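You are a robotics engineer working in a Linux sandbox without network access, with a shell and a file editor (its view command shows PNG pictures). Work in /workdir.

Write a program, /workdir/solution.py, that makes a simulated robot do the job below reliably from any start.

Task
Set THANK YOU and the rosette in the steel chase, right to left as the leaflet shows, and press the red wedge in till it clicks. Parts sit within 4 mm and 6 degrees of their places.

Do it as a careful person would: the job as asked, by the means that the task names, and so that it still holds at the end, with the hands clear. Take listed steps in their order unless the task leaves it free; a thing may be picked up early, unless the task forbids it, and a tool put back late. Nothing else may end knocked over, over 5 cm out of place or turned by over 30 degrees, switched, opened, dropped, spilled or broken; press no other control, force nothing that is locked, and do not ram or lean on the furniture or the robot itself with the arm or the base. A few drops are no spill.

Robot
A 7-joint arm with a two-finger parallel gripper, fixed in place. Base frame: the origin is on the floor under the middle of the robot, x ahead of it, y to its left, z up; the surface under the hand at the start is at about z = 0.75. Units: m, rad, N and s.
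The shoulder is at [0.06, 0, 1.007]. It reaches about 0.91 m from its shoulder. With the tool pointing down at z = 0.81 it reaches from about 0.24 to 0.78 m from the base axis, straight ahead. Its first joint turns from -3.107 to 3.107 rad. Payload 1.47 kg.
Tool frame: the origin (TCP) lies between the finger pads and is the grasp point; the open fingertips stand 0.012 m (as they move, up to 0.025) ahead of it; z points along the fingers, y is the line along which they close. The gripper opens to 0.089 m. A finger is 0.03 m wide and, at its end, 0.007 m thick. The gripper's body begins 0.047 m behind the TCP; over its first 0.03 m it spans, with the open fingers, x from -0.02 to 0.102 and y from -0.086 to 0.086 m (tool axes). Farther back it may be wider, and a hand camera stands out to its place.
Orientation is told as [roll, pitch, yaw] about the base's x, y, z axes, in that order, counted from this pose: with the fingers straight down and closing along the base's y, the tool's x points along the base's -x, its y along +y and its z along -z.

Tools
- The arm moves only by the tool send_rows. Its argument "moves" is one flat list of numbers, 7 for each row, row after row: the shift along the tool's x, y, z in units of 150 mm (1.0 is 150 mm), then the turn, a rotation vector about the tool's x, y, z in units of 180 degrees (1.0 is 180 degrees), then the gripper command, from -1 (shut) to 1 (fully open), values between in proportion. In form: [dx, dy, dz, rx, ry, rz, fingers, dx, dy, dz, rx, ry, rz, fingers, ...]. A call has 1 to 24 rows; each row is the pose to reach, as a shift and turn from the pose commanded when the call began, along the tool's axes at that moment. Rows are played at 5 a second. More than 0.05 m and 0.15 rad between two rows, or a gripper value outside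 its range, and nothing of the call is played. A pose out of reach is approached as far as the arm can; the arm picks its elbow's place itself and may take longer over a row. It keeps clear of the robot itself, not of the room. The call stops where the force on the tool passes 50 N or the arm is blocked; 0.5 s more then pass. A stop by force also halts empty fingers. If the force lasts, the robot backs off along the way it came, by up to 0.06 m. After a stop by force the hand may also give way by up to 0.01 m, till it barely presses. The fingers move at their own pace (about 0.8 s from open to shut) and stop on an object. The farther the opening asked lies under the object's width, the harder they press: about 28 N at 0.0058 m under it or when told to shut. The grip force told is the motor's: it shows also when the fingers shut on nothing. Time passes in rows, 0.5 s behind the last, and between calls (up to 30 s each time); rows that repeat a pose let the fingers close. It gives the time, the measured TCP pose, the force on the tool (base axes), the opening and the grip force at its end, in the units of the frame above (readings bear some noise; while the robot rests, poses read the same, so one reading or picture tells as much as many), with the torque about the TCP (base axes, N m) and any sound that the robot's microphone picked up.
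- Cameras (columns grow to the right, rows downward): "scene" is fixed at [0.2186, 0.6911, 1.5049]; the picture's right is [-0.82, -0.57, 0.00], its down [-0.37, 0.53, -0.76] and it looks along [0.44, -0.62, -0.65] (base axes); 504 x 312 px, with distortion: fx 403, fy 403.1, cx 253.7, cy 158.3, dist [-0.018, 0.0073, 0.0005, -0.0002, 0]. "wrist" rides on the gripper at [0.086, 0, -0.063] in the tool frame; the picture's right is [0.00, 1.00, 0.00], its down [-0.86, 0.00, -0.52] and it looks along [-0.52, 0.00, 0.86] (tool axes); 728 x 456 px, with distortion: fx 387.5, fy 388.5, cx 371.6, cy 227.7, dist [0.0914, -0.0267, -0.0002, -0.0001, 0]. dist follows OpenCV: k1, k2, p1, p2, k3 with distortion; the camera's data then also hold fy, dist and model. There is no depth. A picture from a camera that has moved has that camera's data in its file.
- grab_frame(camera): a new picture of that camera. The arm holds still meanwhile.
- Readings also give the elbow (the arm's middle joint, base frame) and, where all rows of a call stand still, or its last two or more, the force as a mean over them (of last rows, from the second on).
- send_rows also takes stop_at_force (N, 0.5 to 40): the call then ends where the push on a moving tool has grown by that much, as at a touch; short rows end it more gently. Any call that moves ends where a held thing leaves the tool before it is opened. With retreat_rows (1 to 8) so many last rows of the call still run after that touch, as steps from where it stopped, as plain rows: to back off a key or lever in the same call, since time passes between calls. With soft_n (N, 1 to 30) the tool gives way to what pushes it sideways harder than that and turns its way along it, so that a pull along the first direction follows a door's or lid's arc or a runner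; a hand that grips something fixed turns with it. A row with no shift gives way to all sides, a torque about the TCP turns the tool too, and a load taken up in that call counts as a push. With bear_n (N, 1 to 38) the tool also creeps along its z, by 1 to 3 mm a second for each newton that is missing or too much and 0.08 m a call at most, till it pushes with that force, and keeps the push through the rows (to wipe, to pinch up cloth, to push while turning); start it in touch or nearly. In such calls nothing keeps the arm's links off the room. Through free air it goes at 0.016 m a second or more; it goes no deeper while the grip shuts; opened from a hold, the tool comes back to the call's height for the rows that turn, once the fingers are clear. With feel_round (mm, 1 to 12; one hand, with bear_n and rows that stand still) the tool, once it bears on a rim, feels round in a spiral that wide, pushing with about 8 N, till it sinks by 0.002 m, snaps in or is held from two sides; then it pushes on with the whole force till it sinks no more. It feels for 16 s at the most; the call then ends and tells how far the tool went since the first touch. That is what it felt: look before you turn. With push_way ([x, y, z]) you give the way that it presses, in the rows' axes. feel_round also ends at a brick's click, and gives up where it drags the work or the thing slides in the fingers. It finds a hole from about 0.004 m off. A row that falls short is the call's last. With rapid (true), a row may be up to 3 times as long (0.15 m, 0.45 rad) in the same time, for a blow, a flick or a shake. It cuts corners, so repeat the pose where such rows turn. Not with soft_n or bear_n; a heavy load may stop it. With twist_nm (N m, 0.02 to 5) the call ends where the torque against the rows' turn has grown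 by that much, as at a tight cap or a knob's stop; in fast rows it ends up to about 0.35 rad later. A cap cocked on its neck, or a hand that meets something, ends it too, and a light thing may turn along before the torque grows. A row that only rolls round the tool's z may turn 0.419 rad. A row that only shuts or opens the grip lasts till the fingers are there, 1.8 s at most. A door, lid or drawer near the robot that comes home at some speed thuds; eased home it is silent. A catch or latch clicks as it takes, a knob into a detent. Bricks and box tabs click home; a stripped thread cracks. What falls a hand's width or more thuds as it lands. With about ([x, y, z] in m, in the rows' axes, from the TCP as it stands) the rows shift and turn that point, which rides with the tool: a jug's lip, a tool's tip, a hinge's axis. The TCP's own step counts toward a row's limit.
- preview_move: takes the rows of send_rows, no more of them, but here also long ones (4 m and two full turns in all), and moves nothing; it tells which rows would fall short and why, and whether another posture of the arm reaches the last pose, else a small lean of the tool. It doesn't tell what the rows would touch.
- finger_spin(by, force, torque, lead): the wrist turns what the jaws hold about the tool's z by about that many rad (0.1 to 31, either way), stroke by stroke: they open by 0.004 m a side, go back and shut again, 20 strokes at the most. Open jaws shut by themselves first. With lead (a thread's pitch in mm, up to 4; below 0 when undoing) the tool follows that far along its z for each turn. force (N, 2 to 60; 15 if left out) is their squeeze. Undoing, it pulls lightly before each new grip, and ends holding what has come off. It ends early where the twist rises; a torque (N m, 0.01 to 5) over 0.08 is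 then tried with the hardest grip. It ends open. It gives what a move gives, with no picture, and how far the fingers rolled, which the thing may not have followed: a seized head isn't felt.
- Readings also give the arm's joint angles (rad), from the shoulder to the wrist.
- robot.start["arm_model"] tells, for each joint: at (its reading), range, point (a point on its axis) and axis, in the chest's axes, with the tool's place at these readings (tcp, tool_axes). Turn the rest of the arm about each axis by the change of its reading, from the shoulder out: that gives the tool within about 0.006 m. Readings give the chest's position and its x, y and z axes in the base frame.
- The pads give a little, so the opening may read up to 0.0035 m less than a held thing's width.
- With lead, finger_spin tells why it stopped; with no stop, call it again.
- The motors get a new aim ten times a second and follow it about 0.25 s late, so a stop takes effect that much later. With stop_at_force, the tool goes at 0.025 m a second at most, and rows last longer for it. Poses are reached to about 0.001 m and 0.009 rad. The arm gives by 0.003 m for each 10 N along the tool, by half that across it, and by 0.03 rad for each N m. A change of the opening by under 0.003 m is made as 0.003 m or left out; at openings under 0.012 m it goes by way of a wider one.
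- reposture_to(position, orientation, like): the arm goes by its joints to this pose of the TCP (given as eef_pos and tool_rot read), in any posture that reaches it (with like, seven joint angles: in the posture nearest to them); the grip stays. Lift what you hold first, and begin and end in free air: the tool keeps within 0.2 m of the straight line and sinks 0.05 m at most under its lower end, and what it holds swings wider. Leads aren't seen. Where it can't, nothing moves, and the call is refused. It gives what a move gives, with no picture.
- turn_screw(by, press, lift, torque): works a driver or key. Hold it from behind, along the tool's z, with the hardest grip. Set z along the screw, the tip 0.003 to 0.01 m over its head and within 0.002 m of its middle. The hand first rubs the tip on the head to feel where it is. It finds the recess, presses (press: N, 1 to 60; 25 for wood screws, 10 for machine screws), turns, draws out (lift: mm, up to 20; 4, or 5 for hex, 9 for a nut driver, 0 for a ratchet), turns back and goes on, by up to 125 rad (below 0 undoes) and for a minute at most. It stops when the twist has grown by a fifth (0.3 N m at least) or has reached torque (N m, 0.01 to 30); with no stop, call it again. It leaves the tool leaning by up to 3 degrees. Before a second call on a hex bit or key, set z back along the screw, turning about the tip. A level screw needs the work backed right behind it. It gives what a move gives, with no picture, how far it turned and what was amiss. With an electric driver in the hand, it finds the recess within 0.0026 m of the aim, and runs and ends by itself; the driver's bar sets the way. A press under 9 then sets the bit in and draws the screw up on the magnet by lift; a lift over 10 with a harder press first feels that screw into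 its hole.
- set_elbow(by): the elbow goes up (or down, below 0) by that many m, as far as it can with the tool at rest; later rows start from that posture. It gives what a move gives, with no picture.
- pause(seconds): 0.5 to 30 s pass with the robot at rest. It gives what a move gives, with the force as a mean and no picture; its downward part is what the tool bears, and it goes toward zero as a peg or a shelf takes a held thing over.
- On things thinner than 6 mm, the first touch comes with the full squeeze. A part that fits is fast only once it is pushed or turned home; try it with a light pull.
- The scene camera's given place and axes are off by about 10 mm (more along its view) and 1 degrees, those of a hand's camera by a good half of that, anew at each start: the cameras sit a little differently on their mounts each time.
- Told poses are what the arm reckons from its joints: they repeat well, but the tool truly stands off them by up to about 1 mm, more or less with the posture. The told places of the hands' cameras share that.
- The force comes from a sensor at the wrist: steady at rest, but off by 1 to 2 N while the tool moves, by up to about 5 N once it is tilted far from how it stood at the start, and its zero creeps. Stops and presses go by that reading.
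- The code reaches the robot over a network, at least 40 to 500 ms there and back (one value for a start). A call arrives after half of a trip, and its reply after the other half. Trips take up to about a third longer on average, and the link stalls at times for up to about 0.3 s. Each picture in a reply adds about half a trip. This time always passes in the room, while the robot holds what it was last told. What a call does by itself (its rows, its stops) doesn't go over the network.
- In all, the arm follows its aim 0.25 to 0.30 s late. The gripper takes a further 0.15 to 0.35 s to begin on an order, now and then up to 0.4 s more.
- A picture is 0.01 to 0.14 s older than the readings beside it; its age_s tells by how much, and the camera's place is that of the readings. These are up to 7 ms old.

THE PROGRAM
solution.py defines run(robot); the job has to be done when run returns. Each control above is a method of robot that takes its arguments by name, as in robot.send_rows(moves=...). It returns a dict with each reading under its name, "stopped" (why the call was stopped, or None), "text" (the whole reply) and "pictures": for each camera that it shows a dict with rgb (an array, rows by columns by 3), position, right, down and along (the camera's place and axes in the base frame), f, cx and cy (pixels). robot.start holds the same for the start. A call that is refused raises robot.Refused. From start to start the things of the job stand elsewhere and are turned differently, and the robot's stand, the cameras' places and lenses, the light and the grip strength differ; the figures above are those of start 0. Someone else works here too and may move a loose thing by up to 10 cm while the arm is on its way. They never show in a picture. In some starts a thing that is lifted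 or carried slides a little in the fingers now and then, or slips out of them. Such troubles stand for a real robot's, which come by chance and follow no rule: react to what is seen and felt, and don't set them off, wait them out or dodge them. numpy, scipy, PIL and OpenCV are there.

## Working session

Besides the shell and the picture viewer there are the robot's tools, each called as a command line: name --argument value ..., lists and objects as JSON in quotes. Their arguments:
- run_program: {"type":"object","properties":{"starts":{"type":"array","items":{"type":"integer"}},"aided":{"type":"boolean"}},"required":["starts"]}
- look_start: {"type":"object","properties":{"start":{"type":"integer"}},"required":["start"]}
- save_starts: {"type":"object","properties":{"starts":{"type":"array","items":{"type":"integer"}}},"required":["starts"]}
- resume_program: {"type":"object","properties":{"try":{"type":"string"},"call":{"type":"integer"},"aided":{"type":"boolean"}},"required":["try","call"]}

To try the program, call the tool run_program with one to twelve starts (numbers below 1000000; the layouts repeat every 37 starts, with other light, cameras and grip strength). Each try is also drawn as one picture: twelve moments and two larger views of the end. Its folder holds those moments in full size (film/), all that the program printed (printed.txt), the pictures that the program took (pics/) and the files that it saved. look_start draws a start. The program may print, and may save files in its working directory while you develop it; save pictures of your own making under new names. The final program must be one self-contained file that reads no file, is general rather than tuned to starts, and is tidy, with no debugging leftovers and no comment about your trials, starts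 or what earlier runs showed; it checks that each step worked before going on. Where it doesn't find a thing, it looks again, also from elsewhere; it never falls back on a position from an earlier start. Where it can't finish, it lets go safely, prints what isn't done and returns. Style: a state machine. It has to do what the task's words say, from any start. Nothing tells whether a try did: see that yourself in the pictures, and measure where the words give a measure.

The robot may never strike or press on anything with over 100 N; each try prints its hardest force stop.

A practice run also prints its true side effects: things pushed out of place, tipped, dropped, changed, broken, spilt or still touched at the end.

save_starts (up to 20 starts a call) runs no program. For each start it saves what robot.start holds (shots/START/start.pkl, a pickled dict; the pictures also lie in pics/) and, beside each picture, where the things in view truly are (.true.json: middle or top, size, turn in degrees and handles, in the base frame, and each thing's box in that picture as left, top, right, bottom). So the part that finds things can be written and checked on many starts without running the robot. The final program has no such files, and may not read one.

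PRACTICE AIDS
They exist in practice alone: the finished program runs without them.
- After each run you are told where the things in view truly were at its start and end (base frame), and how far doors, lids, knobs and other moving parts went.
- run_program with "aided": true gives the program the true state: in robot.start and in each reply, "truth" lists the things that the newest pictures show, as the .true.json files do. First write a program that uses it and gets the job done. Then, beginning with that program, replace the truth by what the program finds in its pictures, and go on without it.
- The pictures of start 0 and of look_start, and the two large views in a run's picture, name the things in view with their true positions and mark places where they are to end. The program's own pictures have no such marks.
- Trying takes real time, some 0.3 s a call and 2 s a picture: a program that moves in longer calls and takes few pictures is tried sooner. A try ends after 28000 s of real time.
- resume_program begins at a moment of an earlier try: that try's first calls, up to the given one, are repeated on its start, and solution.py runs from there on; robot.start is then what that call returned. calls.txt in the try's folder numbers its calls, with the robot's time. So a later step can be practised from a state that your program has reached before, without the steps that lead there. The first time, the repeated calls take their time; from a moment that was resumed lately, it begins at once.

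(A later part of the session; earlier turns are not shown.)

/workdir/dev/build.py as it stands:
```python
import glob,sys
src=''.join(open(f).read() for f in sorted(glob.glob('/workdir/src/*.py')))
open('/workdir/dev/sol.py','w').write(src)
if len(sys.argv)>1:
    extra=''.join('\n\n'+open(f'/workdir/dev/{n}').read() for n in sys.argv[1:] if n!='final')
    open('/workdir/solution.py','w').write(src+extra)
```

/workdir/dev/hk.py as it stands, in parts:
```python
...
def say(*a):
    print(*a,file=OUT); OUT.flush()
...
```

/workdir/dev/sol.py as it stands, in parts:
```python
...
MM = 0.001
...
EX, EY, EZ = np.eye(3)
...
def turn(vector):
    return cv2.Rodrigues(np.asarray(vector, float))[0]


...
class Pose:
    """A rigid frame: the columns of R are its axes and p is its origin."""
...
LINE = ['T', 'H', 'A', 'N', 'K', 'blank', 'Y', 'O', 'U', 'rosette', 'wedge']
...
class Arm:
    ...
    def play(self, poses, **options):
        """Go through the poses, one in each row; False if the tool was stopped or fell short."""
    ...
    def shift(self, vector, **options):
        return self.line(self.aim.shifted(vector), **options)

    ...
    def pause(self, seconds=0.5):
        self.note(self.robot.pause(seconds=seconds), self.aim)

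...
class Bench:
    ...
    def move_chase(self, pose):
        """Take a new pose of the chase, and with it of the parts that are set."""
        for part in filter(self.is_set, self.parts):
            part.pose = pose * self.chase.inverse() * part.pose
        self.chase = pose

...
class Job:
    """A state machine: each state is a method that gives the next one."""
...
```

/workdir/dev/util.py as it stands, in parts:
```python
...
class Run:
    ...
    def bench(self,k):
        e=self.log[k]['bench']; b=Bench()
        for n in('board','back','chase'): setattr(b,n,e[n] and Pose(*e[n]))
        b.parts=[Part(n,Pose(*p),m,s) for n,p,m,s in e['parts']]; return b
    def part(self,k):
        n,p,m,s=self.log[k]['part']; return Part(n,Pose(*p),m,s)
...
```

```bash
cd /workdir/dev; cat > inj.py <<'EOF'
RNG=[None]; DONE=set(); PLAN={}
def plan_for(job):
    if RNG[0] is None:
        RNG[0]=r=np.random.default_rng(int(abs(job.bench.chase.p[1])*1e6))
        names=list(r.permutation(LINE[1:])[:4])
        PLAN.update(zip(map(str,names),('drop','drop_line','chase','drop_low')))
        say('PLAN',PLAN)
    return PLAN
def slip(arm):
    arm.asked=0.045; arm.play([arm.aim]); arm.pause(0.5); arm.asked=0; arm.play([arm.aim])
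_mh=Job.measure_hold
def measure_hold(self):
    what=plan_for(self).get(self.part.name); r=RNG[0]
    if self.part.name not in DONE:
        if what in('drop','drop_line') and STATE[0]=='align':
            DONE.add(self.part.name); say('  INJECT',what); EVENTS['inj']+=1
            self.arm.shift(self.bench.chase.R@np.array([r.uniform(15,40) if what=='drop_line' else r.uniform(-10,8),r.uniform(-8,8),0])*MM); slip(self.arm)
        if what=='drop_low' and STATE[0]=='insert':
            DONE.add(self.part.name); say('  INJECT',what); EVENTS['inj']+=1
            self.arm.shift(self.bench.chase.R@np.array([r.uniform(-3,3),r.uniform(-3,3),12])*MM); slip(self.arm)
    return _mh(self)
Job.measure_hold=measure_hold
_al=Job.align
@functools.wraps(_al)
def align(self):
    if plan_for(self).get(self.part.name)=='chase' and self.part.name not in DONE:
        DONE.add(self.part.name); r=RNG[0]; a=r.uniform(0,6.28); say('  INJECT chase'); EVENTS['inj']+=1
        d=r.choice([0.012,0.02,0.04,0.08])
        self.bench.move_chase(Pose(turn(EZ*r.uniform(-3,3)*d)@self.bench.chase.R,self.bench.chase.p+d*np.array([np.cos(a),np.sin(a),0]))); say('   by',d,a)
    return _al(self)
Job.align=align
EOF
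python3 build.py hk.py inj.py
```

```text
(no output)
```

run_program --starts '[41,55,57,65,66,51,49,47]' --aided true

```text
start 41: the program ran to its end; ended at 1213 s after 627 calls; force stops 0; side effects: none; picture: runs/022_start41/film.png
truly, at the start (base frame, m): steel chase middle [0.445, 0.086, 0.757], turned -76.0 degrees; letter t block middle [0.637, 0.05, 0.77], turned -90.0 degrees; letter h block middle [0.693, 0.102, 0.77], turned -90.0 degrees; letter a block middle [0.705, 0.19, 0.77], turned -179.0 degrees; letter n block middle [0.693, -0.002, 0.77], turned -90.0 degrees; letter k block middle [0.693, 0.05, 0.77], turned -90.0 degrees; blank space block middle [0.594, 0.169, 0.768], turned 161.0 degrees; letter y block middle [0.683, 0.245, 0.766], turned -12.0 degrees; letter o block middle [0.633, 0.232, 0.77], turned 127.0 degrees; letter u block middle [0.624, -0.026, 0.77], turned 75.0 degrees; rosette block middle [0.575, 0.063, 0.77], turned 141.0 degrees; locking wedge middle [0.581, -0.002, 0.776], turned -90.0 degrees; letter s block middle [0.637, 0.102, 0.77], turned -90.0 degrees; type board middle [0.637, 0.102, 0.755], turned -90.0 degrees; letter r block middle [0.637, 0.154, 0.77], turned -90.0 degrees; invoice middle [0.605, -0.125, 0.75], its own corners [[0.496, -0.057, 0.75], [0.504, -0.204, 0.75], [0.714, -0.194, 0.75], [0.706, -0.046, 0.75]], 100% lying open
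truly, at the end (base frame, m): steel chase middle [0.445, 0.086, 0.757], turned -76.0 degrees; letter t block middle [0.47, -0.013, 0.766], turned -76.0 degrees; letter h block middle [0.465, 0.005, 0.766], turned -76.0 degrees; letter a block middle [0.46, 0.025, 0.766], turned -76.0 degrees; letter n block middle [0.455, 0.045, 0.766], turned -76.0 degrees; letter k block middle [0.451, 0.064, 0.766], turned -76.0 degrees; blank space block middle [0.446, 0.08, 0.764], turned 104.0 degrees; letter y block middle [0.442, 0.095, 0.766], turned -76.0 degrees; letter o block middle [0.437, 0.115, 0.766], turned 104.0 degrees; letter u block middle [0.432, 0.135, 0.766], turned -76.0 degrees; rosette block middle [0.427, 0.158, 0.766], turned 104.0 degrees; locking wedge middle [0.42, 0.183, 0.772], turned -76.0 degrees; letter r block middle [0.637, 0.154, 0.77], turned -90.0 degrees; letter s block middle [0.637, 0.102, 0.77], turned -90.0 degrees; type board middle [0.637, 0.102, 0.755], turned -90.0 degrees; letter e block middle [0.693, 0.154, 0.77], turned -90.0 degrees
truly, parts that move: red ink pad lid turns from 0 (shut) to 125 (open) degrees: -0 at the start, -0 to -0 on the way, -0 at the end; pre-inked stamp top slides from 0 (shut) to 8 (open) mm: -0 at the start, -0 to -0 on the way, -0 at the end
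t=1213 pics=153 cpu=152 survey=3 elbow=5 pick=22 study=13 align=15 insert=17 check_set=11 inj=4 slid=8 put_aside=3 exc=7 recover=7 seek_chase=1 park=5 press=1 heard snap=1 ALL SET

start 55: the program ran to its end; ended at 521 s after 172 calls; force stops 0; side effects: none; picture: runs/022_start55/film.png
truly, at the start (base frame, m): steel chase middle [0.447, 0.137, 0.757], turned 77.0 degrees; letter t block middle [0.619, 0.299, 0.765], turned 152.0 degrees; letter h block middle [0.693, 0.152, 0.77], turned -90.0 degrees; letter a block middle [0.693, 0.256, 0.77], turned -90.0 degrees; letter n block middle [0.693, 0.048, 0.77], turned -90.0 degrees; letter k block middle [0.693, 0.1, 0.77], turned -90.0 degrees; blank space block middle [0.642, 0.05, 0.768], turned 149.0 degrees; letter y block middle [0.581, 0.256, 0.77], turned -90.0 degrees; letter o block middle [0.685, -0.003, 0.762], turned -176.0 degrees; letter u block middle [0.591, 0.032, 0.77], turned -137.0 degrees; rosette block middle [0.631, 0.247, 0.77], turned 133.0 degrees; locking wedge middle [0.572, 0.08, 0.768], turned 76.0 degrees
truly, at the end (base frame, m): steel chase middle [0.447, 0.137, 0.757], turned 77.0 degrees; letter t block middle [0.619, 0.299, 0.765], turned 152.0 degrees; letter h block middle [0.693, 0.152, 0.77], turned -90.0 degrees; letter a block middle [0.693, 0.256, 0.77], turned -90.0 degrees; letter k block middle [0.693, 0.1, 0.77], turned -90.0 degrees; blank space block middle [0.642, 0.05, 0.768], turned 149.0 degrees; letter y block middle [0.581, 0.256, 0.77], turned -90.0 degrees; letter u block middle [0.591, 0.032, 0.77], turned -137.0 degrees; rosette block middle [0.631, 0.247, 0.77], turned 133.0 degrees; locking wedge middle [0.572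, 0.08, 0.768], turned 76.0 degrees; letter r block middle [0.637, 0.204, 0.77], turned -90.0 degrees; letter e block middle [0.693, 0.204, 0.77], turned -90.0 degrees; letter s block middle [0.637, 0.152, 0.77], turned -90.0 degrees; stamped sheet middle [0.672, 0.41, 0.75], its own corners [[0.524, 0.515, 0.75], [0.523, 0.305, 0.75], [0.82, 0.304, 0.75], [0.821, 0.514, 0.75]], 100% lying open; type board middle [0.637, 0.152, 0.755], turned -90.0 degrees; clear hood middle [0.796, 0.154, 0.784], turned -90.0 degrees
truly, parts that move: pre-inked stamp top slides from 0 (shut) to 8 (open) mm: -0 at the start, -0 to -0 on the way, -0 at the end; red ink pad lid turns from 0 (shut) to 125 (open) degrees: -0 at the start, -0 to -0 on the way, -0 at the end; phrase stamp wheel turns from 0 (shut) to 270 (open) degrees: 0 at the start, 0 to 0 on the way, 0 at the end
Not done: not seen set in the chase: T, H, A, N, K, blank, Y, O, U, rosette, wedge.
Not done: the wedge has not clicked home.
t=521 pics=72 cpu=179 survey=7 study=6 pick=6 exc=6 recover=6 elbow=1 OFF: T 94.2 -131.1 -0.6 y75 t23; H -13.1 -236.3 4.4 y-167 t0; A 108.9 -212.9 4.4 y-167 t0; N -73.1 -259.7 4.4 y13 t0; K -2.2 -248.0 4.4 y-167 t0; blank -46.2 -209.6 4.3 y72 t0; Y 157.0 -103.8 4.4 y-167 t0; O -51.3 -263.4 -3.6 y-73 t1; U -17.6 -163.9 4.4 y146 t0; rosette 224.6 -154.5 4.4 y56 t0; wedge 72.9 -134.6 -3.8 y-1 t90

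start 57: the program ran to its end; ended at 1061 s after 526 calls; force stops 0; side effects: none; picture: runs/022_start57/film.png
truly, at the start (base frame, m): steel chase middle [0.476, 0.127, 0.757], turned 90.0 degrees; letter t block middle [0.642, 0.038, 0.77], turned 11.0 degrees; letter h block middle [0.693, 0.102, 0.77], turned -90.0 degrees; letter a block middle [0.701, 0.194, 0.77], turned -54.0 degrees; letter n block middle [0.693, -0.002, 0.77], turned -90.0 degrees; letter k block middle [0.693, 0.05, 0.77], turned -90.0 degrees; blank space block middle [0.581, 0.102, 0.768], turned -90.0 degrees; letter y block middle [0.583, 0.233, 0.77], turned -40.0 degrees; letter o block middle [0.637, 0.206, 0.77], turned -90.0 degrees; letter u block middle [0.629, -0.054, 0.76], turned -85.0 degrees; rosette block middle [0.594, 0.155, 0.77], turned 90.0 degrees; locking wedge middle [0.568, 0.034, 0.768], turned -70.0 degrees
truly, at the end (base frame, m): steel chase middle [0.476, 0.128, 0.757], turned 90.0 degrees; letter t block middle [0.476, 0.23, 0.766], turned 90.0 degrees; letter h block middle [0.476, 0.211, 0.766], turned 90.0 degrees; letter a block middle [0.476, 0.19, 0.766], turned 90.0 degrees; letter n block middle [0.475, 0.17, 0.766], turned -90.0 degrees; letter k block middle [0.476, 0.15, 0.766], turned 90.0 degrees; blank space block middle [0.476, 0.134, 0.764], turned -90.0 degrees; letter y block middle [0.475, 0.118, 0.766], turned 90.0 degrees; letter o block middle [0.476, 0.097, 0.766], turned -90.0 degrees; letter u block middle [0.476, 0.077, 0.766], turned 90.0 degrees; rosette block middle [0.475, 0.053, 0.766], turned 90.0 degrees; locking wedge middle [0.475, 0.027, 0.772], turned 91.0 degrees; letter s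 block middle [0.637, 0.102, 0.77], turned -90.0 degrees; letter r block middle [0.637, 0.154, 0.77], turned -90.0 degrees; type board middle [0.637, 0.102, 0.755], turned -90.0 degrees; letter e block middle [0.693, 0.154, 0.77], turned -90.0 degrees
truly, parts that move: red ink pad lid turns from 0 (shut) to 125 (open) degrees: -0 at the start, -0 to -0 on the way, -0 at the end; phrase stamp wheel turns from 0 (shut) to 270 (open) degrees: 0 at the start, 0 to 0 on the way, 0 at the end
t=1061 pics=123 cpu=110 survey=2 pick=19 align=16 insert=12 check_set=11 slid=4 inj=4 put_aside=4 exc=4 recover=4 study=8 park=4 elbow=2 seek_chase=1 press=1 heard snap=1 ALL SET

start 65: the program ran to its end; ended at 793 s after 434 calls; force stops 0; side effects: none; picture: runs/022_start65/film.png
truly, at the start (base frame, m): steel chase middle [0.511, 0.021, 0.757], turned -93.0 degrees; letter t block middle [0.674, -0.112, 0.77], turned -171.0 degrees; letter h block middle [0.743, 0.002, 0.77], turned -90.0 degrees; letter a block middle [0.743, 0.106, 0.77], turned -90.0 degrees; letter n block middle [0.727, -0.145, 0.762], turned -179.0 degrees; letter k block middle [0.743, -0.05, 0.77], turned -90.0 degrees; blank space block middle [0.627, 0.146, 0.764], turned -154.0 degrees; letter y block middle [0.631, 0.106, 0.77], turned -90.0 degrees; letter o block middle [0.636, 0.056, 0.77], turned -118.0 degrees; letter u block middle [0.688, 0.102, 0.77], turned -132.0 degrees; rosette block middle [0.629, -0.037, 0.77], turned 105.0 degrees; locking wedge middle [0.631, -0.102, 0.776], turned -90.0 degrees; letter r block middle [0.687, 0.054, 0.77], turned -90.0 degrees; letter s block middle [0.687, 0.002, 0.77], turned -90.0 degrees; type board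 middle [0.687, 0.002, 0.755], turned -90.0 degrees; letter e block middle [0.743, 0.054, 0.77], turned -90.0 degrees
truly, at the end (base frame, m): steel chase middle [0.511, 0.021, 0.757], turned -93.0 degrees; letter t block middle [0.506, -0.081, 0.766], turned -93.0 degrees; letter h block middle [0.507, -0.062, 0.766], turned -93.0 degrees; letter a block middle [0.508, -0.042, 0.766], turned -93.0 degrees; letter n block middle [0.509, -0.021, 0.766], turned -93.0 degrees; letter k block middle [0.509, -0.001, 0.766], turned -93.0 degrees; blank space block middle [0.51, 0.015, 0.764], turned -93.0 degrees; letter y block middle [0.511, 0.031, 0.766], turned -93.0 degrees; letter o block middle [0.512, 0.051, 0.766], turned 87.0 degrees; letter u block middle [0.513, 0.072, 0.766], turned -93.0 degrees; rosette block middle [0.514, 0.097, 0.766], turned -92.0 degrees; locking wedge middle [0.515, 0.121, 0.772], turned 88.0 degrees; letter r block middle [0.687, 0.054, 0.77], turned -90.0 degrees; letter s block middle [0.687, 0.002, 0.77], turned -90.0 degrees; type board middle [0.687, 0.002, 0.755], turned -90.0 degrees; letter e block middle [0.743, 0.054, 0.77], turned -90.0 degrees
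truly, parts that move: red ink pad lid turns from 0 (shut) to 125 (open) degrees: -0 at the start, -0 to -0 on the way, -0 at the end
t=793 pics=93 cpu=65 survey=1 elbow=5 pick=16 align=15 insert=13 check_set=11 inj=4 seek_chase=1 slid=5 put_aside=3 exc=3 recover=3 study=5 park=2 press=1 heard snap=1 ALL SET

start 66: the program ran to its end; ended at 938 s after 514 calls; force stops 0; side effects: none; picture: runs/022_start66/film.png
truly, at the start (base frame, m): steel chase middle [0.444, -0.03, 0.757], turned 122.0 degrees; letter t block middle [0.571, -0.135, 0.77], turned 143.0 degrees; letter h block middle [0.693, -0.048, 0.77], turned -90.0 degrees; letter a block middle [0.693, 0.056, 0.77], turned -90.0 degrees; letter n block middle [0.712, -0.167, 0.772], turned 142.0 degrees; letter k block middle [0.693, -0.1, 0.77], turned -90.0 degrees; blank space block middle [0.59, -0.091, 0.768], turned 104.0 degrees; letter y block middle [0.581, 0.056, 0.77], turned -90.0 degrees; letter o block middle [0.607, 0.104, 0.762], turned -148.0 degrees; letter u block middle [0.637, -0.152, 0.77], turned -90.0 degrees; rosette block middle [0.581, 0.004, 0.77], turned -90.0 degrees; locking wedge middle [0.57, -0.176, 0.768], turned -101.0 degrees; letter r block middle [0.637, 0.004, 0.77], turned -90.0 degrees; letter s block middle [0.637, -0.048, 0.77], turned -90.0 degrees; type board middle [0.637, -0.048, 0.755], turned -90.0 degrees; letter e block middle [0.693, 0.004, 0.77], turned -90.0 degrees
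truly, at the end (base frame, m): steel chase middle [0.444, -0.03, 0.757], turned 122.0 degrees; letter t block middle [0.39, 0.057, 0.766], turned 122.0 degrees; letter h block middle [0.4, 0.04, 0.766], turned 122.0 degrees; letter a block middle [0.411, 0.023, 0.766], turned 122.0 degrees; letter n block middle [0.422, 0.006, 0.766], turned 122.0 degrees; letter k block middle [0.432, -0.011, 0.766], turned 122.0 degrees; blank space block middle [0.441, -0.025, 0.764], turned 122.0 degrees; letter y block middle [0.449, -0.038, 0.766], turned 122.0 degrees; letter o block middle [0.461, -0.056, 0.766], turned 122.0 degrees; letter u block middle [0.471, -0.074, 0.766], turned 122.0 degrees; rosette block middle [0.484, -0.094, 0.766], turned -58.0 degrees; locking wedge middle [0.497, -0.115, 0.772], turned 122.0 degrees; letter s block middle [0.637, -0.048, 0.77], turned -90.0 degrees; type board middle [0.637, -0.048, 0.755], turned -90.0 degrees; letter r block middle [0.637, 0.004, 0.77], turned -90.0 degrees; letter e block middle [0.693, 0.004, 0.77], turned -90.0 degrees
truly, parts that move: red ink pad lid turns from 0 (shut) to 125 (open) degrees: -0 at the start, -0 to -0 on the way, -0 at the end; phrase stamp wheel turns from 0 (shut) to 270 (open) degrees: 0 at the start, 0 to 0 on the way, 0 at the end
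t=938 pics=113 cpu=92 survey=2 elbow=3 pick=19 align=15 insert=12 check_set=11 inj=4 slid=3 put_aside=3 exc=3 recover=3 study=8 park=5 seek_chase=1 press=1 heard snap=1 ALL SET

start 51: the program ran to its end; ended at 1273 s after 606 calls; force stops 0; side effects: none; picture: runs/022_start51/film.png
truly, at the start (base frame, m): steel chase middle [0.5, -0.02, 0.757], turned 78.0 degrees; letter t block middle [0.624, -0.164, 0.77], turned -119.0 degrees; letter h block middle [0.743, -0.098, 0.77], turned -90.0 degrees; letter a block middle [0.743, 0.006, 0.77], turned -90.0 degrees; letter n block middle [0.743, -0.202, 0.77], turned -90.0 degrees; letter k block middle [0.752, -0.143, 0.77], turned -87.0 degrees; blank space block middle [0.631, -0.098, 0.768], turned -90.0 degrees; letter y block middle [0.736, 0.046, 0.762], turned -87.0 degrees; letter o block middle [0.642, 0.029, 0.77], turned 178.0 degrees; letter u block middle [0.687, -0.202, 0.77], turned -90.0 degrees; rosette block middle [0.631, -0.046, 0.77], turned -90.0 degrees; locking wedge middle [0.645, -0.239, 0.765], turned -91.0 degrees
truly, at the end (base frame, m): steel chase middle [0.5, -0.02, 0.757], turned 78.0 degrees; letter t block middle [0.52, 0.079, 0.766], turned 78.0 degrees; letter h block middle [0.517, 0.061, 0.766], turned 78.0 degrees; letter a block middle [0.513, 0.04, 0.766], turned 78.0 degrees; letter n block middle [0.509, 0.02, 0.766], turned -102.0 degrees; letter k block middle [0.505, 0.0, 0.766], turned 78.0 degrees; blank space block middle [0.502, -0.015, 0.764], turned -102.0 degrees; letter y block middle [0.499, -0.031, 0.766], turned 78.0 degrees; letter o block middle [0.494, -0.051, 0.766], turned -102.0 degrees; letter u block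 middle [0.49, -0.071, 0.766], turned 78.0 degrees; rosette block middle [0.486, -0.094, 0.766], turned 78.0 degrees; locking wedge middle [0.48, -0.119, 0.772], turned -102.0 degrees; letter r block middle [0.687, -0.046, 0.77], turned -90.0 degrees; letter s block middle [0.687, -0.098, 0.77], turned -90.0 degrees; type board middle [0.687, -0.098, 0.755], turned -90.0 degrees; letter e block middle [0.743, -0.046, 0.77], turned -90.0 degrees
truly, parts that move: red ink pad lid turns from 0 (shut) to 125 (open) degrees: -0 at the start, -0 to -0 on the way, -0 at the end
t=1272 pics=131 cpu=165 survey=1 pick=25 align=16 insert=12 check_set=11 slid=5 inj=4 put_aside=4 exc=5 recover=5 study=10 park=10 elbow=5 seek_chase=1 press=1 heard snap=1 ALL SET

start 49: the program ran to its end; ended at 848 s after 473 calls; force stops 0; side effects: none; picture: runs/022_start49/film.png
truly, at the start (base frame, m): steel chase middle [0.455, 0.098, 0.757], turned -102.0 degrees; letter t block middle [0.567, 0.023, 0.77], turned -7.0 degrees; letter h block middle [0.693, 0.102, 0.77], turned -90.0 degrees; letter a block middle [0.693, 0.206, 0.77], turned -90.0 degrees; letter n block middle [0.693, -0.002, 0.77], turned -90.0 degrees; letter k block middle [0.693, 0.05, 0.77], turned -90.0 degrees; blank space block middle [0.573, -0.027, 0.768], turned 34.0 degrees; letter y block middle [0.59, 0.23, 0.77], turned -2.0 degrees; letter o block middle [0.637, 0.206, 0.77], turned -90.0 degrees; letter u block middle [0.578, 0.164, 0.77], turned -158.0 degrees; rosette block middle [0.594, 0.111, 0.77], turned 92.0 degrees; locking wedge middle [0.65, -0.037, 0.765], turned -90.0 degrees; stamped sheet middle [0.672, 0.359, 0.75], its own corners [[0.524,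 0.465, 0.75], [0.523, 0.255, 0.75], [0.82, 0.254, 0.75], [0.821, 0.464, 0.75]], 100% lying open
truly, at the end (base frame, m): steel chase middle [0.455, 0.098, 0.757], turned -102.0 degrees; letter t block middle [0.434, -0.002, 0.766], turned -102.0 degrees; letter h block middle [0.438, 0.017, 0.766], turned -102.0 degrees; letter a block middle [0.442, 0.037, 0.766], turned -102.0 degrees; letter n block middle [0.446, 0.057, 0.766], turned 78.0 degrees; letter k block middle [0.45, 0.076, 0.766], turned -102.0 degrees; blank space block middle [0.454, 0.092, 0.764], turned -102.0 degrees; letter y block middle [0.457, 0.107, 0.766], turned -102.0 degrees; letter o block middle [0.462, 0.128, 0.766], turned -102.0 degrees; letter u block middle [0.466, 0.148, 0.766], turned -102.0 degrees; rosette block middle [0.47, 0.171, 0.766], turned -102.0 degrees; locking wedge middle [0.476, 0.196, 0.772], turned 78.0 degrees; letter r block middle [0.637, 0.154, 0.77], turned -90.0 degrees; letter s block middle [0.637, 0.102, 0.77], turned -90.0 degrees; type board middle [0.637, 0.102, 0.755], turned -90.0 degrees; letter e block middle [0.693, 0.154, 0.77], turned -90.0 degrees
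truly, parts that move: red ink pad lid turns from 0 (shut) to 125 (open) degrees: -0 at the start, -0 to -0 on the way, -0 at the end; phrase stamp wheel turns from 0 (shut) to 270 (open) degrees: 0 at the start, 0 to 0 on the way, 0 at the end
t=848 pics=105 cpu=90 survey=1 pick=18 align=16 insert=12 check_set=11 inj=4 slid=3 put_aside=3 exc=4 recover=4 study=7 park=3 elbow=1 seek_chase=1 press=1 heard snap=1 ALL SET

start 47: the program ran to its end; ended at 1092 s after 504 calls; force stops 0; side effects: none; picture: runs/022_start47/film.png
truly, at the start (base frame, m): steel chase middle [0.513, 0.078, 0.757], turned -78.0 degrees; letter t block middle [0.621, 0.019, 0.77], turned -107.0 degrees; letter h block middle [0.743, 0.052, 0.77], turned -90.0 degrees; letter a block middle [0.738, 0.169, 0.77], turned -6.0 degrees; letter n block middle [0.743, -0.052, 0.77], turned -90.0 degrees; letter k block middle [0.743, 0.0, 0.77], turned -90.0 degrees; blank space block middle [0.663, 0.195, 0.764], turned -161.0 degrees; letter y block middle [0.635, 0.206, 0.76], turned 86.0 degrees; letter o block middle [0.687, 0.156, 0.77], turned -90.0 degrees; letter u block middle [0.687, -0.052, 0.77], turned -90.0 degrees; rosette block middle [0.631, 0.104, 0.77], turned -90.0 degrees; locking wedge middle [0.683, -0.017, 0.768], turned -91.0 degrees; invoice middle [0.655, -0.175, 0.75], its own corners [[0.546, -0.107, 0.75], [0.554, -0.255, 0.75], [0.764, -0.244, 0.75], [0.756, -0.096, 0.75]], 100% lying open; rocker blotter middle [0.58, -0.365, 0.778], turned -84.0 degrees; phrase stamp middle [0.68, -0.335, 0.794], turned -95.0 degrees; phrase stamp wheel middle [0.68, -0.339, 0.762], turned to 0.0 degrees (shut 0.0, open 270.0)
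truly, at the end (base frame, m): steel chase middle [0.513, 0.078, 0.757], turned -78.0 degrees; letter t block middle [0.534, -0.022, 0.766], turned -78.0 degrees; letter h block middle [0.531, -0.003, 0.766], turned -78.0 degrees; letter a block middle [0.526, 0.017, 0.766], turned -78.0 degrees; letter n block middle [0.522, 0.037, 0.766], turned 102.0 degrees; letter k block middle [0.518, 0.057, 0.766], turned -78.0 degrees; blank space block middle [0.514, 0.073, 0.764], turned -78.0 degrees; letter y block middle [0.511, 0.089, 0.766], turned -78.0 degrees; letter o block middle [0.507, 0.109, 0.766], turned -78.0 degrees; letter u block middle [0.503, 0.129, 0.766], turned -78.0 degrees; rosette block middle [0.498, 0.152, 0.766], turned -78.0 degrees; locking wedge middle [0.493, 0.177, 0.772], turned 101.0 degrees; letter r block middle [0.687, 0.104, 0.77], turned -90.0 degrees; letter s block middle [0.687, 0.052, 0.77], turned -90.0 degrees; type board middle [0.687, 0.052, 0.755], turned -90.0 degrees; letter e block middle [0.743, 0.104, 0.77], turned -90.0 degrees
truly, parts that move: phrase stamp wheel turns from 0 (shut) to 270 (open) degrees: 0 at the start, 0 to 0 on the way, 0 at the end; red ink pad lid turns from 0 (shut) to 125 (open) degrees: -0 at the start, -0 to -0 on the way, -0 at the end
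t=1092 pics=107 cpu=150 survey=1 elbow=1 pick=19 align=15 insert=12 check_set=11 inj=4 seek_chase=1 slid=4 study=7 put_aside=2 exc=3 recover=3 park=5 press=1 heard snap=1 ALL SET
```

```bash
cd /workdir; ls; ls dev dev/src 2>/dev/null; cat dev/lg.sh; dev/lg.sh 022_start55 | head -80
```

```text
dev
pics
runs
shots
solution.py
src
start0
dev:
a.png
base.py
bench0.pkl
bench11.pkl
bench2.pkl
bench24.pkl
bench30.pkl
bench35.pkl
build.py
cam.py
e1.py
e2.py
e3.py
e4.py
e5.py
e6.py
ed.py
ex1.py
ex2.py
ex3.py
ex4.py
ex5.py
fix0.npy
fix1.npy
fix11.npy
fix2.npy
fix24.npy
fix30.npy
fix35.npy
hk.py
inj.py
lg.sh
m1.png
m2.png
montage.py
sol.py
t1.py
t10.py
t11.py
t12.py
t13.py
t14.py
t15.py
t16.py
t17.py
t18.py
t19.py
t2.py
t20.py
t21.py
t3.py
t4.py
t5.py
t6.py
t7.py
t8.py
t9.py
util.py
v1.py
v2.py
v3.py
v4.py
#!/bin/bash
# lg.sh RUN [from-time] [to-time]: compact log
awk -v a=${2:-0} -v b=${3:-99999} '/^[0-9]+s /{t=$1+0} t>=a&&t<=b' /workdir/runs/$1*/log.txt | grep -v "fit_chase.* 0\.[6789][0-9]*$" | tr '\n' '~' | sed 's/~    pic / #/g; s/~    grip / g/g; s/ J3=[-0-9.]*//g; s/~[0-9]*s choose[^~]*//g' | tr '~' '\n' | sed 's/^  */ /' | cut -c1-210
0s survey  #0 #1 #2 #3 #4 #5 #6 #7 #8
 H m1.25 @693.3 152.7 769.4 t0 y-90 [true H d1.0 t0 y-90]
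 N m1.24 @693.4 48.7 769.2 t0 y-90 [true N d1.2 t0 y-90]
 R m1.22 @637.1 204.6 769.5 t1 y-90 [true R d0.8 t0 y-90]
 O m1.22 @685.2 -1.6 761.4 t0 y4 [true O d1.5 t1 y-176]
 A m1.24 @693.1 256.8 769.4 t1 y-90 [true A d1.0 t0 y-90]
 K m1.23 @693.3 100.7 769.1 t0 y-90 [true K d1.2 t0 y-90]
 U m1.22 @591.0 33.1 769.4 t0 y-137 [true U d1.3 t0 y-137]
 T m1.24 @619.3 299.7 765.0 t23 y152 [true T d0.8 t23 y152]
 S m1.22 @637.2 152.7 769.3 t1 y-90 [true S d1.0 t0 y-90]
 E m1.25 @693.2 204.7 769.4 t0 y-90 [true E d1.0 t0 y-90]
 Y m1.23 @581.1 256.6 769.6 t1 y-90 [true Y d0.8 t0 y-90]
 rosette m1.23 @631.1 247.6 769.3 t0 y133 [true rosette d1.0 t0 y133]
 wedge m1.08 @572.4 81.3 768.0 t90 y-141 [true wedge d1.4 t90 y76]
 blank m1.10 @642.3 50.7 767.6 t0 y149 [true blank d0.9 t0 y149]
 chase 447.2 137.5 750.0 76.7 [0.447, 0.137, 0.757] 77.0 back 112.5 0.0 0.0
 cpu 32
48s study T #9 #10 #11
 T m1.24 @619.5 299.5 765.1 t23 y152 [true T d0.7 t23 y152]
 move T m1.24 @619.5 299.5 765.1 t23 y152 [true T d0.7 t23 y152] sets cost 4.4 w 24/33 pitch 7>7 tip 0.0 0.0 -1.0
89s pick T
 EXC Snag  [('pick', 1651), ('travel', 1485)]
89s recover T
89s survey T #12 #13 #14 #15 #16 #17 #18 #19 #20
 H m1.24 @693.3 152.7 769.6 t0 y-90 [true H d0.9 t0 y-90]
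 O m1.24 @685.3 -1.6 761.9 t0 y4 [true O d1.4 t1 y-176]
 N m1.24 @693.5 48.6 769.6 t0 y-90 [true N d0.9 t0 y-90]
 R m1.23 @637.2 204.6 769.6 t1 y-89 [true R d0.7 t0 y-90]
 A m1.23 @693.1 256.6 769.5 t0 y-90 [true A d0.8 t0 y-90]
 K m1.24 @693.4 100.6 769.5 t0 y-90 [true K d0.9 t0 y-90]
 U m1.22 @591.3 33.1 769.4 t0 y-137 [true U d1.2 t0 y-137]
 T m1.22 @619.4 299.5 765.3 t23 y152 [true T d0.7 t23 y152]
 S m1.21 @637.2 152.5 769.4 t1 y-90 [true S d0.8 t0 y-90]
 Y m1.25 @581.2 256.5 769.6 t1 y-90 [true Y d0.7 t0 y-90]
 E m1.24 @693.2 204.6 769.5 t0 y-90 [true E d0.8 t0 y-90]
 rosette m1.22 @631.2 247.5 769.4 t0 y134 [true rosette d0.8 t0 y133]
 wedge m1.03 @572.5 81.2 768.0 t90 y80 [true wedge d1.3 t90 y76]
 blank m1.02 @642.4 50.6 768.0 t0 y-32 [true blank d0.7 t0 y149]
 chase 447.3 137.3 750.0 76.7 [0.447, 0.137, 0.757] 77.0 back 112.5 0.0 0.0
 cpu 26
131s study T #21 #22 #23
 T m1.24 @619.5 299.4 765.3 t23 y152 [true T d0.7 t23 y152]
 move T m1.24 @619.5 299.4 765.3 t23 y152 [true T d0.7 t23 y152] sets cost 4.4 w 24/33 pitch 7>7 tip 0.0 0.0 -1.0
170s pick T
 EXC Snag  [('pick', 1651), ('travel', 1485)]
170s recover T
170s survey T #24 #25 #26 #27 #28 #29 #30 #31 #32
 O m1.22 @685.3 -1.9 761.5 t1 y4 [true O d1.3 t1 y-176]
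 H m1.24 @693.4 152.7 769.3 t0 y-90 [true H d1.1 t0 y-90]
 N m1.23 @693.4 48.6 769.3 t0 y-90 [true N d1.0 t0 y-90]
 A m1.22 @693.1 256.6 769.1 t1 y-90 [true A d1.1 t0 y-90]
 R m1.22 @637.1 204.6 769.3 t1 y-90 [true R d0.9 t0 y-90]
 K m1.23 @693.4 100.6 769.2 t0 y-90 [true K d1.1 t0 y-90]
 U m1.23 @591.1 33.0 769.1 t0 y-137 [true U d1.3 t0 y-137]
 T m1.22 @619.4 299.6 765.0 t23 y151 [true T d0.7 t23 y152]
 S m1.22 @637.3 152.6 769.3 t0 y-91 [true S d1.0 t0 y-90]
 Y m1.23 @581.2 256.5 769.3 t1 y-90 [true Y d0.9 t0 y-90]
 E m1.24 @693.3 204.6 769.3 t0 y-90 [true E d0.9 t0 y-90]
 rosette m1.22 @631.1 247.5 769.2 t1 y133 [true rosette d0.9 t0 y133]
 wedge m1.01 @572.5 81.2 767.9 t90 y84 [true wedge d1.3 t90 y76]
 blank m1.07 @642.4 50.4 767.4 t0 y-32 [true blank d0.9 t0 y149]
 chase 447.3 137.5 750.0 76.7 [0.447, 0.137, 0.757] 77.0 back 112.4 -0.0 0.0
 cpu 28
219s study T #33 #34 #35
 T m1.25 @619.5 299.7 765.2 t23 y151 [true T d0.9 t23 y152]
 move T m1.25 @619.5 299.7 765.2 t23 y151 [true T d0.9 t23 y152] sets cost 4.3 w 24/33 pitch 7>7 tip 0.0 0.0 -1.0
259s pick T
 EXC Snag  [('pick', 1651), ('travel', 1485)]
259s recover T
259s survey T
 ELBOW 1.1 -> 0.1 3.6 s -0.1 0.9 -0.6 / -0.3 0.2 -0.2 #36 #37 #38 #39 #40 #41 #42 #43 #44
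 N m1.23 @693.4 48.7 769.4 t0 y-90 [true N d1.0 t0 y-90]
 H m1.23 @693.3 152.9 769.6 t1 y-89 [true H d1.0 t0 y-90]
 O m1.23 @685.3 -1.5 761.8 t0 y-176 [true O d1.5 t1 y-176]
 R m1.20 @637.2 204.7 769.5 t1 y-89 [true R d0.8 t0 y-90]
 A m1.21 @693.1 256.7 769.5 t0 y-90 [true A d0.9 t0 y-90]
 U m1.21 @591.2 33.1 769.5 t0 y-137 [true U d1.2 t0 y-137]
 K m1.23 @693.3 100.8 769.4 t0 y-90 [true K d1.0 t0 y-90]
 T m1.21 @619.5 299.6 765.4 t23 y152 [true T d0.9 t23 y152]
 S m1.20 @637.1 152.9 769.5 t2 y-90 [true S d1.0 t0 y-90]
```

```bash
cd /workdir; wc dev/src/* 2>/dev/null || wc src/*; cat dev/build.py; cat dev/ed.py
```

```text
  148   636  5369 src/a_head.py
  212  1594 11014 src/b_things.py
  400  2486 19863 src/c_vision.py
  279  1805 14208 src/d_find.py
  142   762  6978 src/e_arm.py
  252  1543 12179 src/f_plan.py
  428  2078 19085 src/g_job.py
 1861 10904 88696 total
import glob,sys
src=''.join(open(f).read() for f in sorted(glob.glob('/workdir/src/*.py')))
open('/workdir/dev/sol.py','w').write(src)
if len(sys.argv)>1:
    extra=''.join('\n\n'+open(f'/workdir/dev/{n}').read() for n in sys.argv[1:] if n!='final')
    open('/workdir/solution.py','w').write(src+extra)
def sub(path,a,b):
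    path='/workdir/'+path; s=open(path).read()
    assert s.count(a)==1,(path,a,s.count(a))
    open(path,'w').write(s.replace(a,b))
def cut(path,start,end,new):
    path='/workdir/'+path; s=open(path).read()
    assert s.count(start)==1,(path,start,s.count(start))
    i=s.index(start); j=s.index(end,i+len(start)) if end else len(s)
    open(path,'w').write(s[:i]+new+s[j:])
A,B,C,D,E,F,G,H=['src/'+n+'.py' for n in('a_head','b_things','c_vision','d_find','e_arm','f_plan','g_job')]+['dev/hk.py']
```

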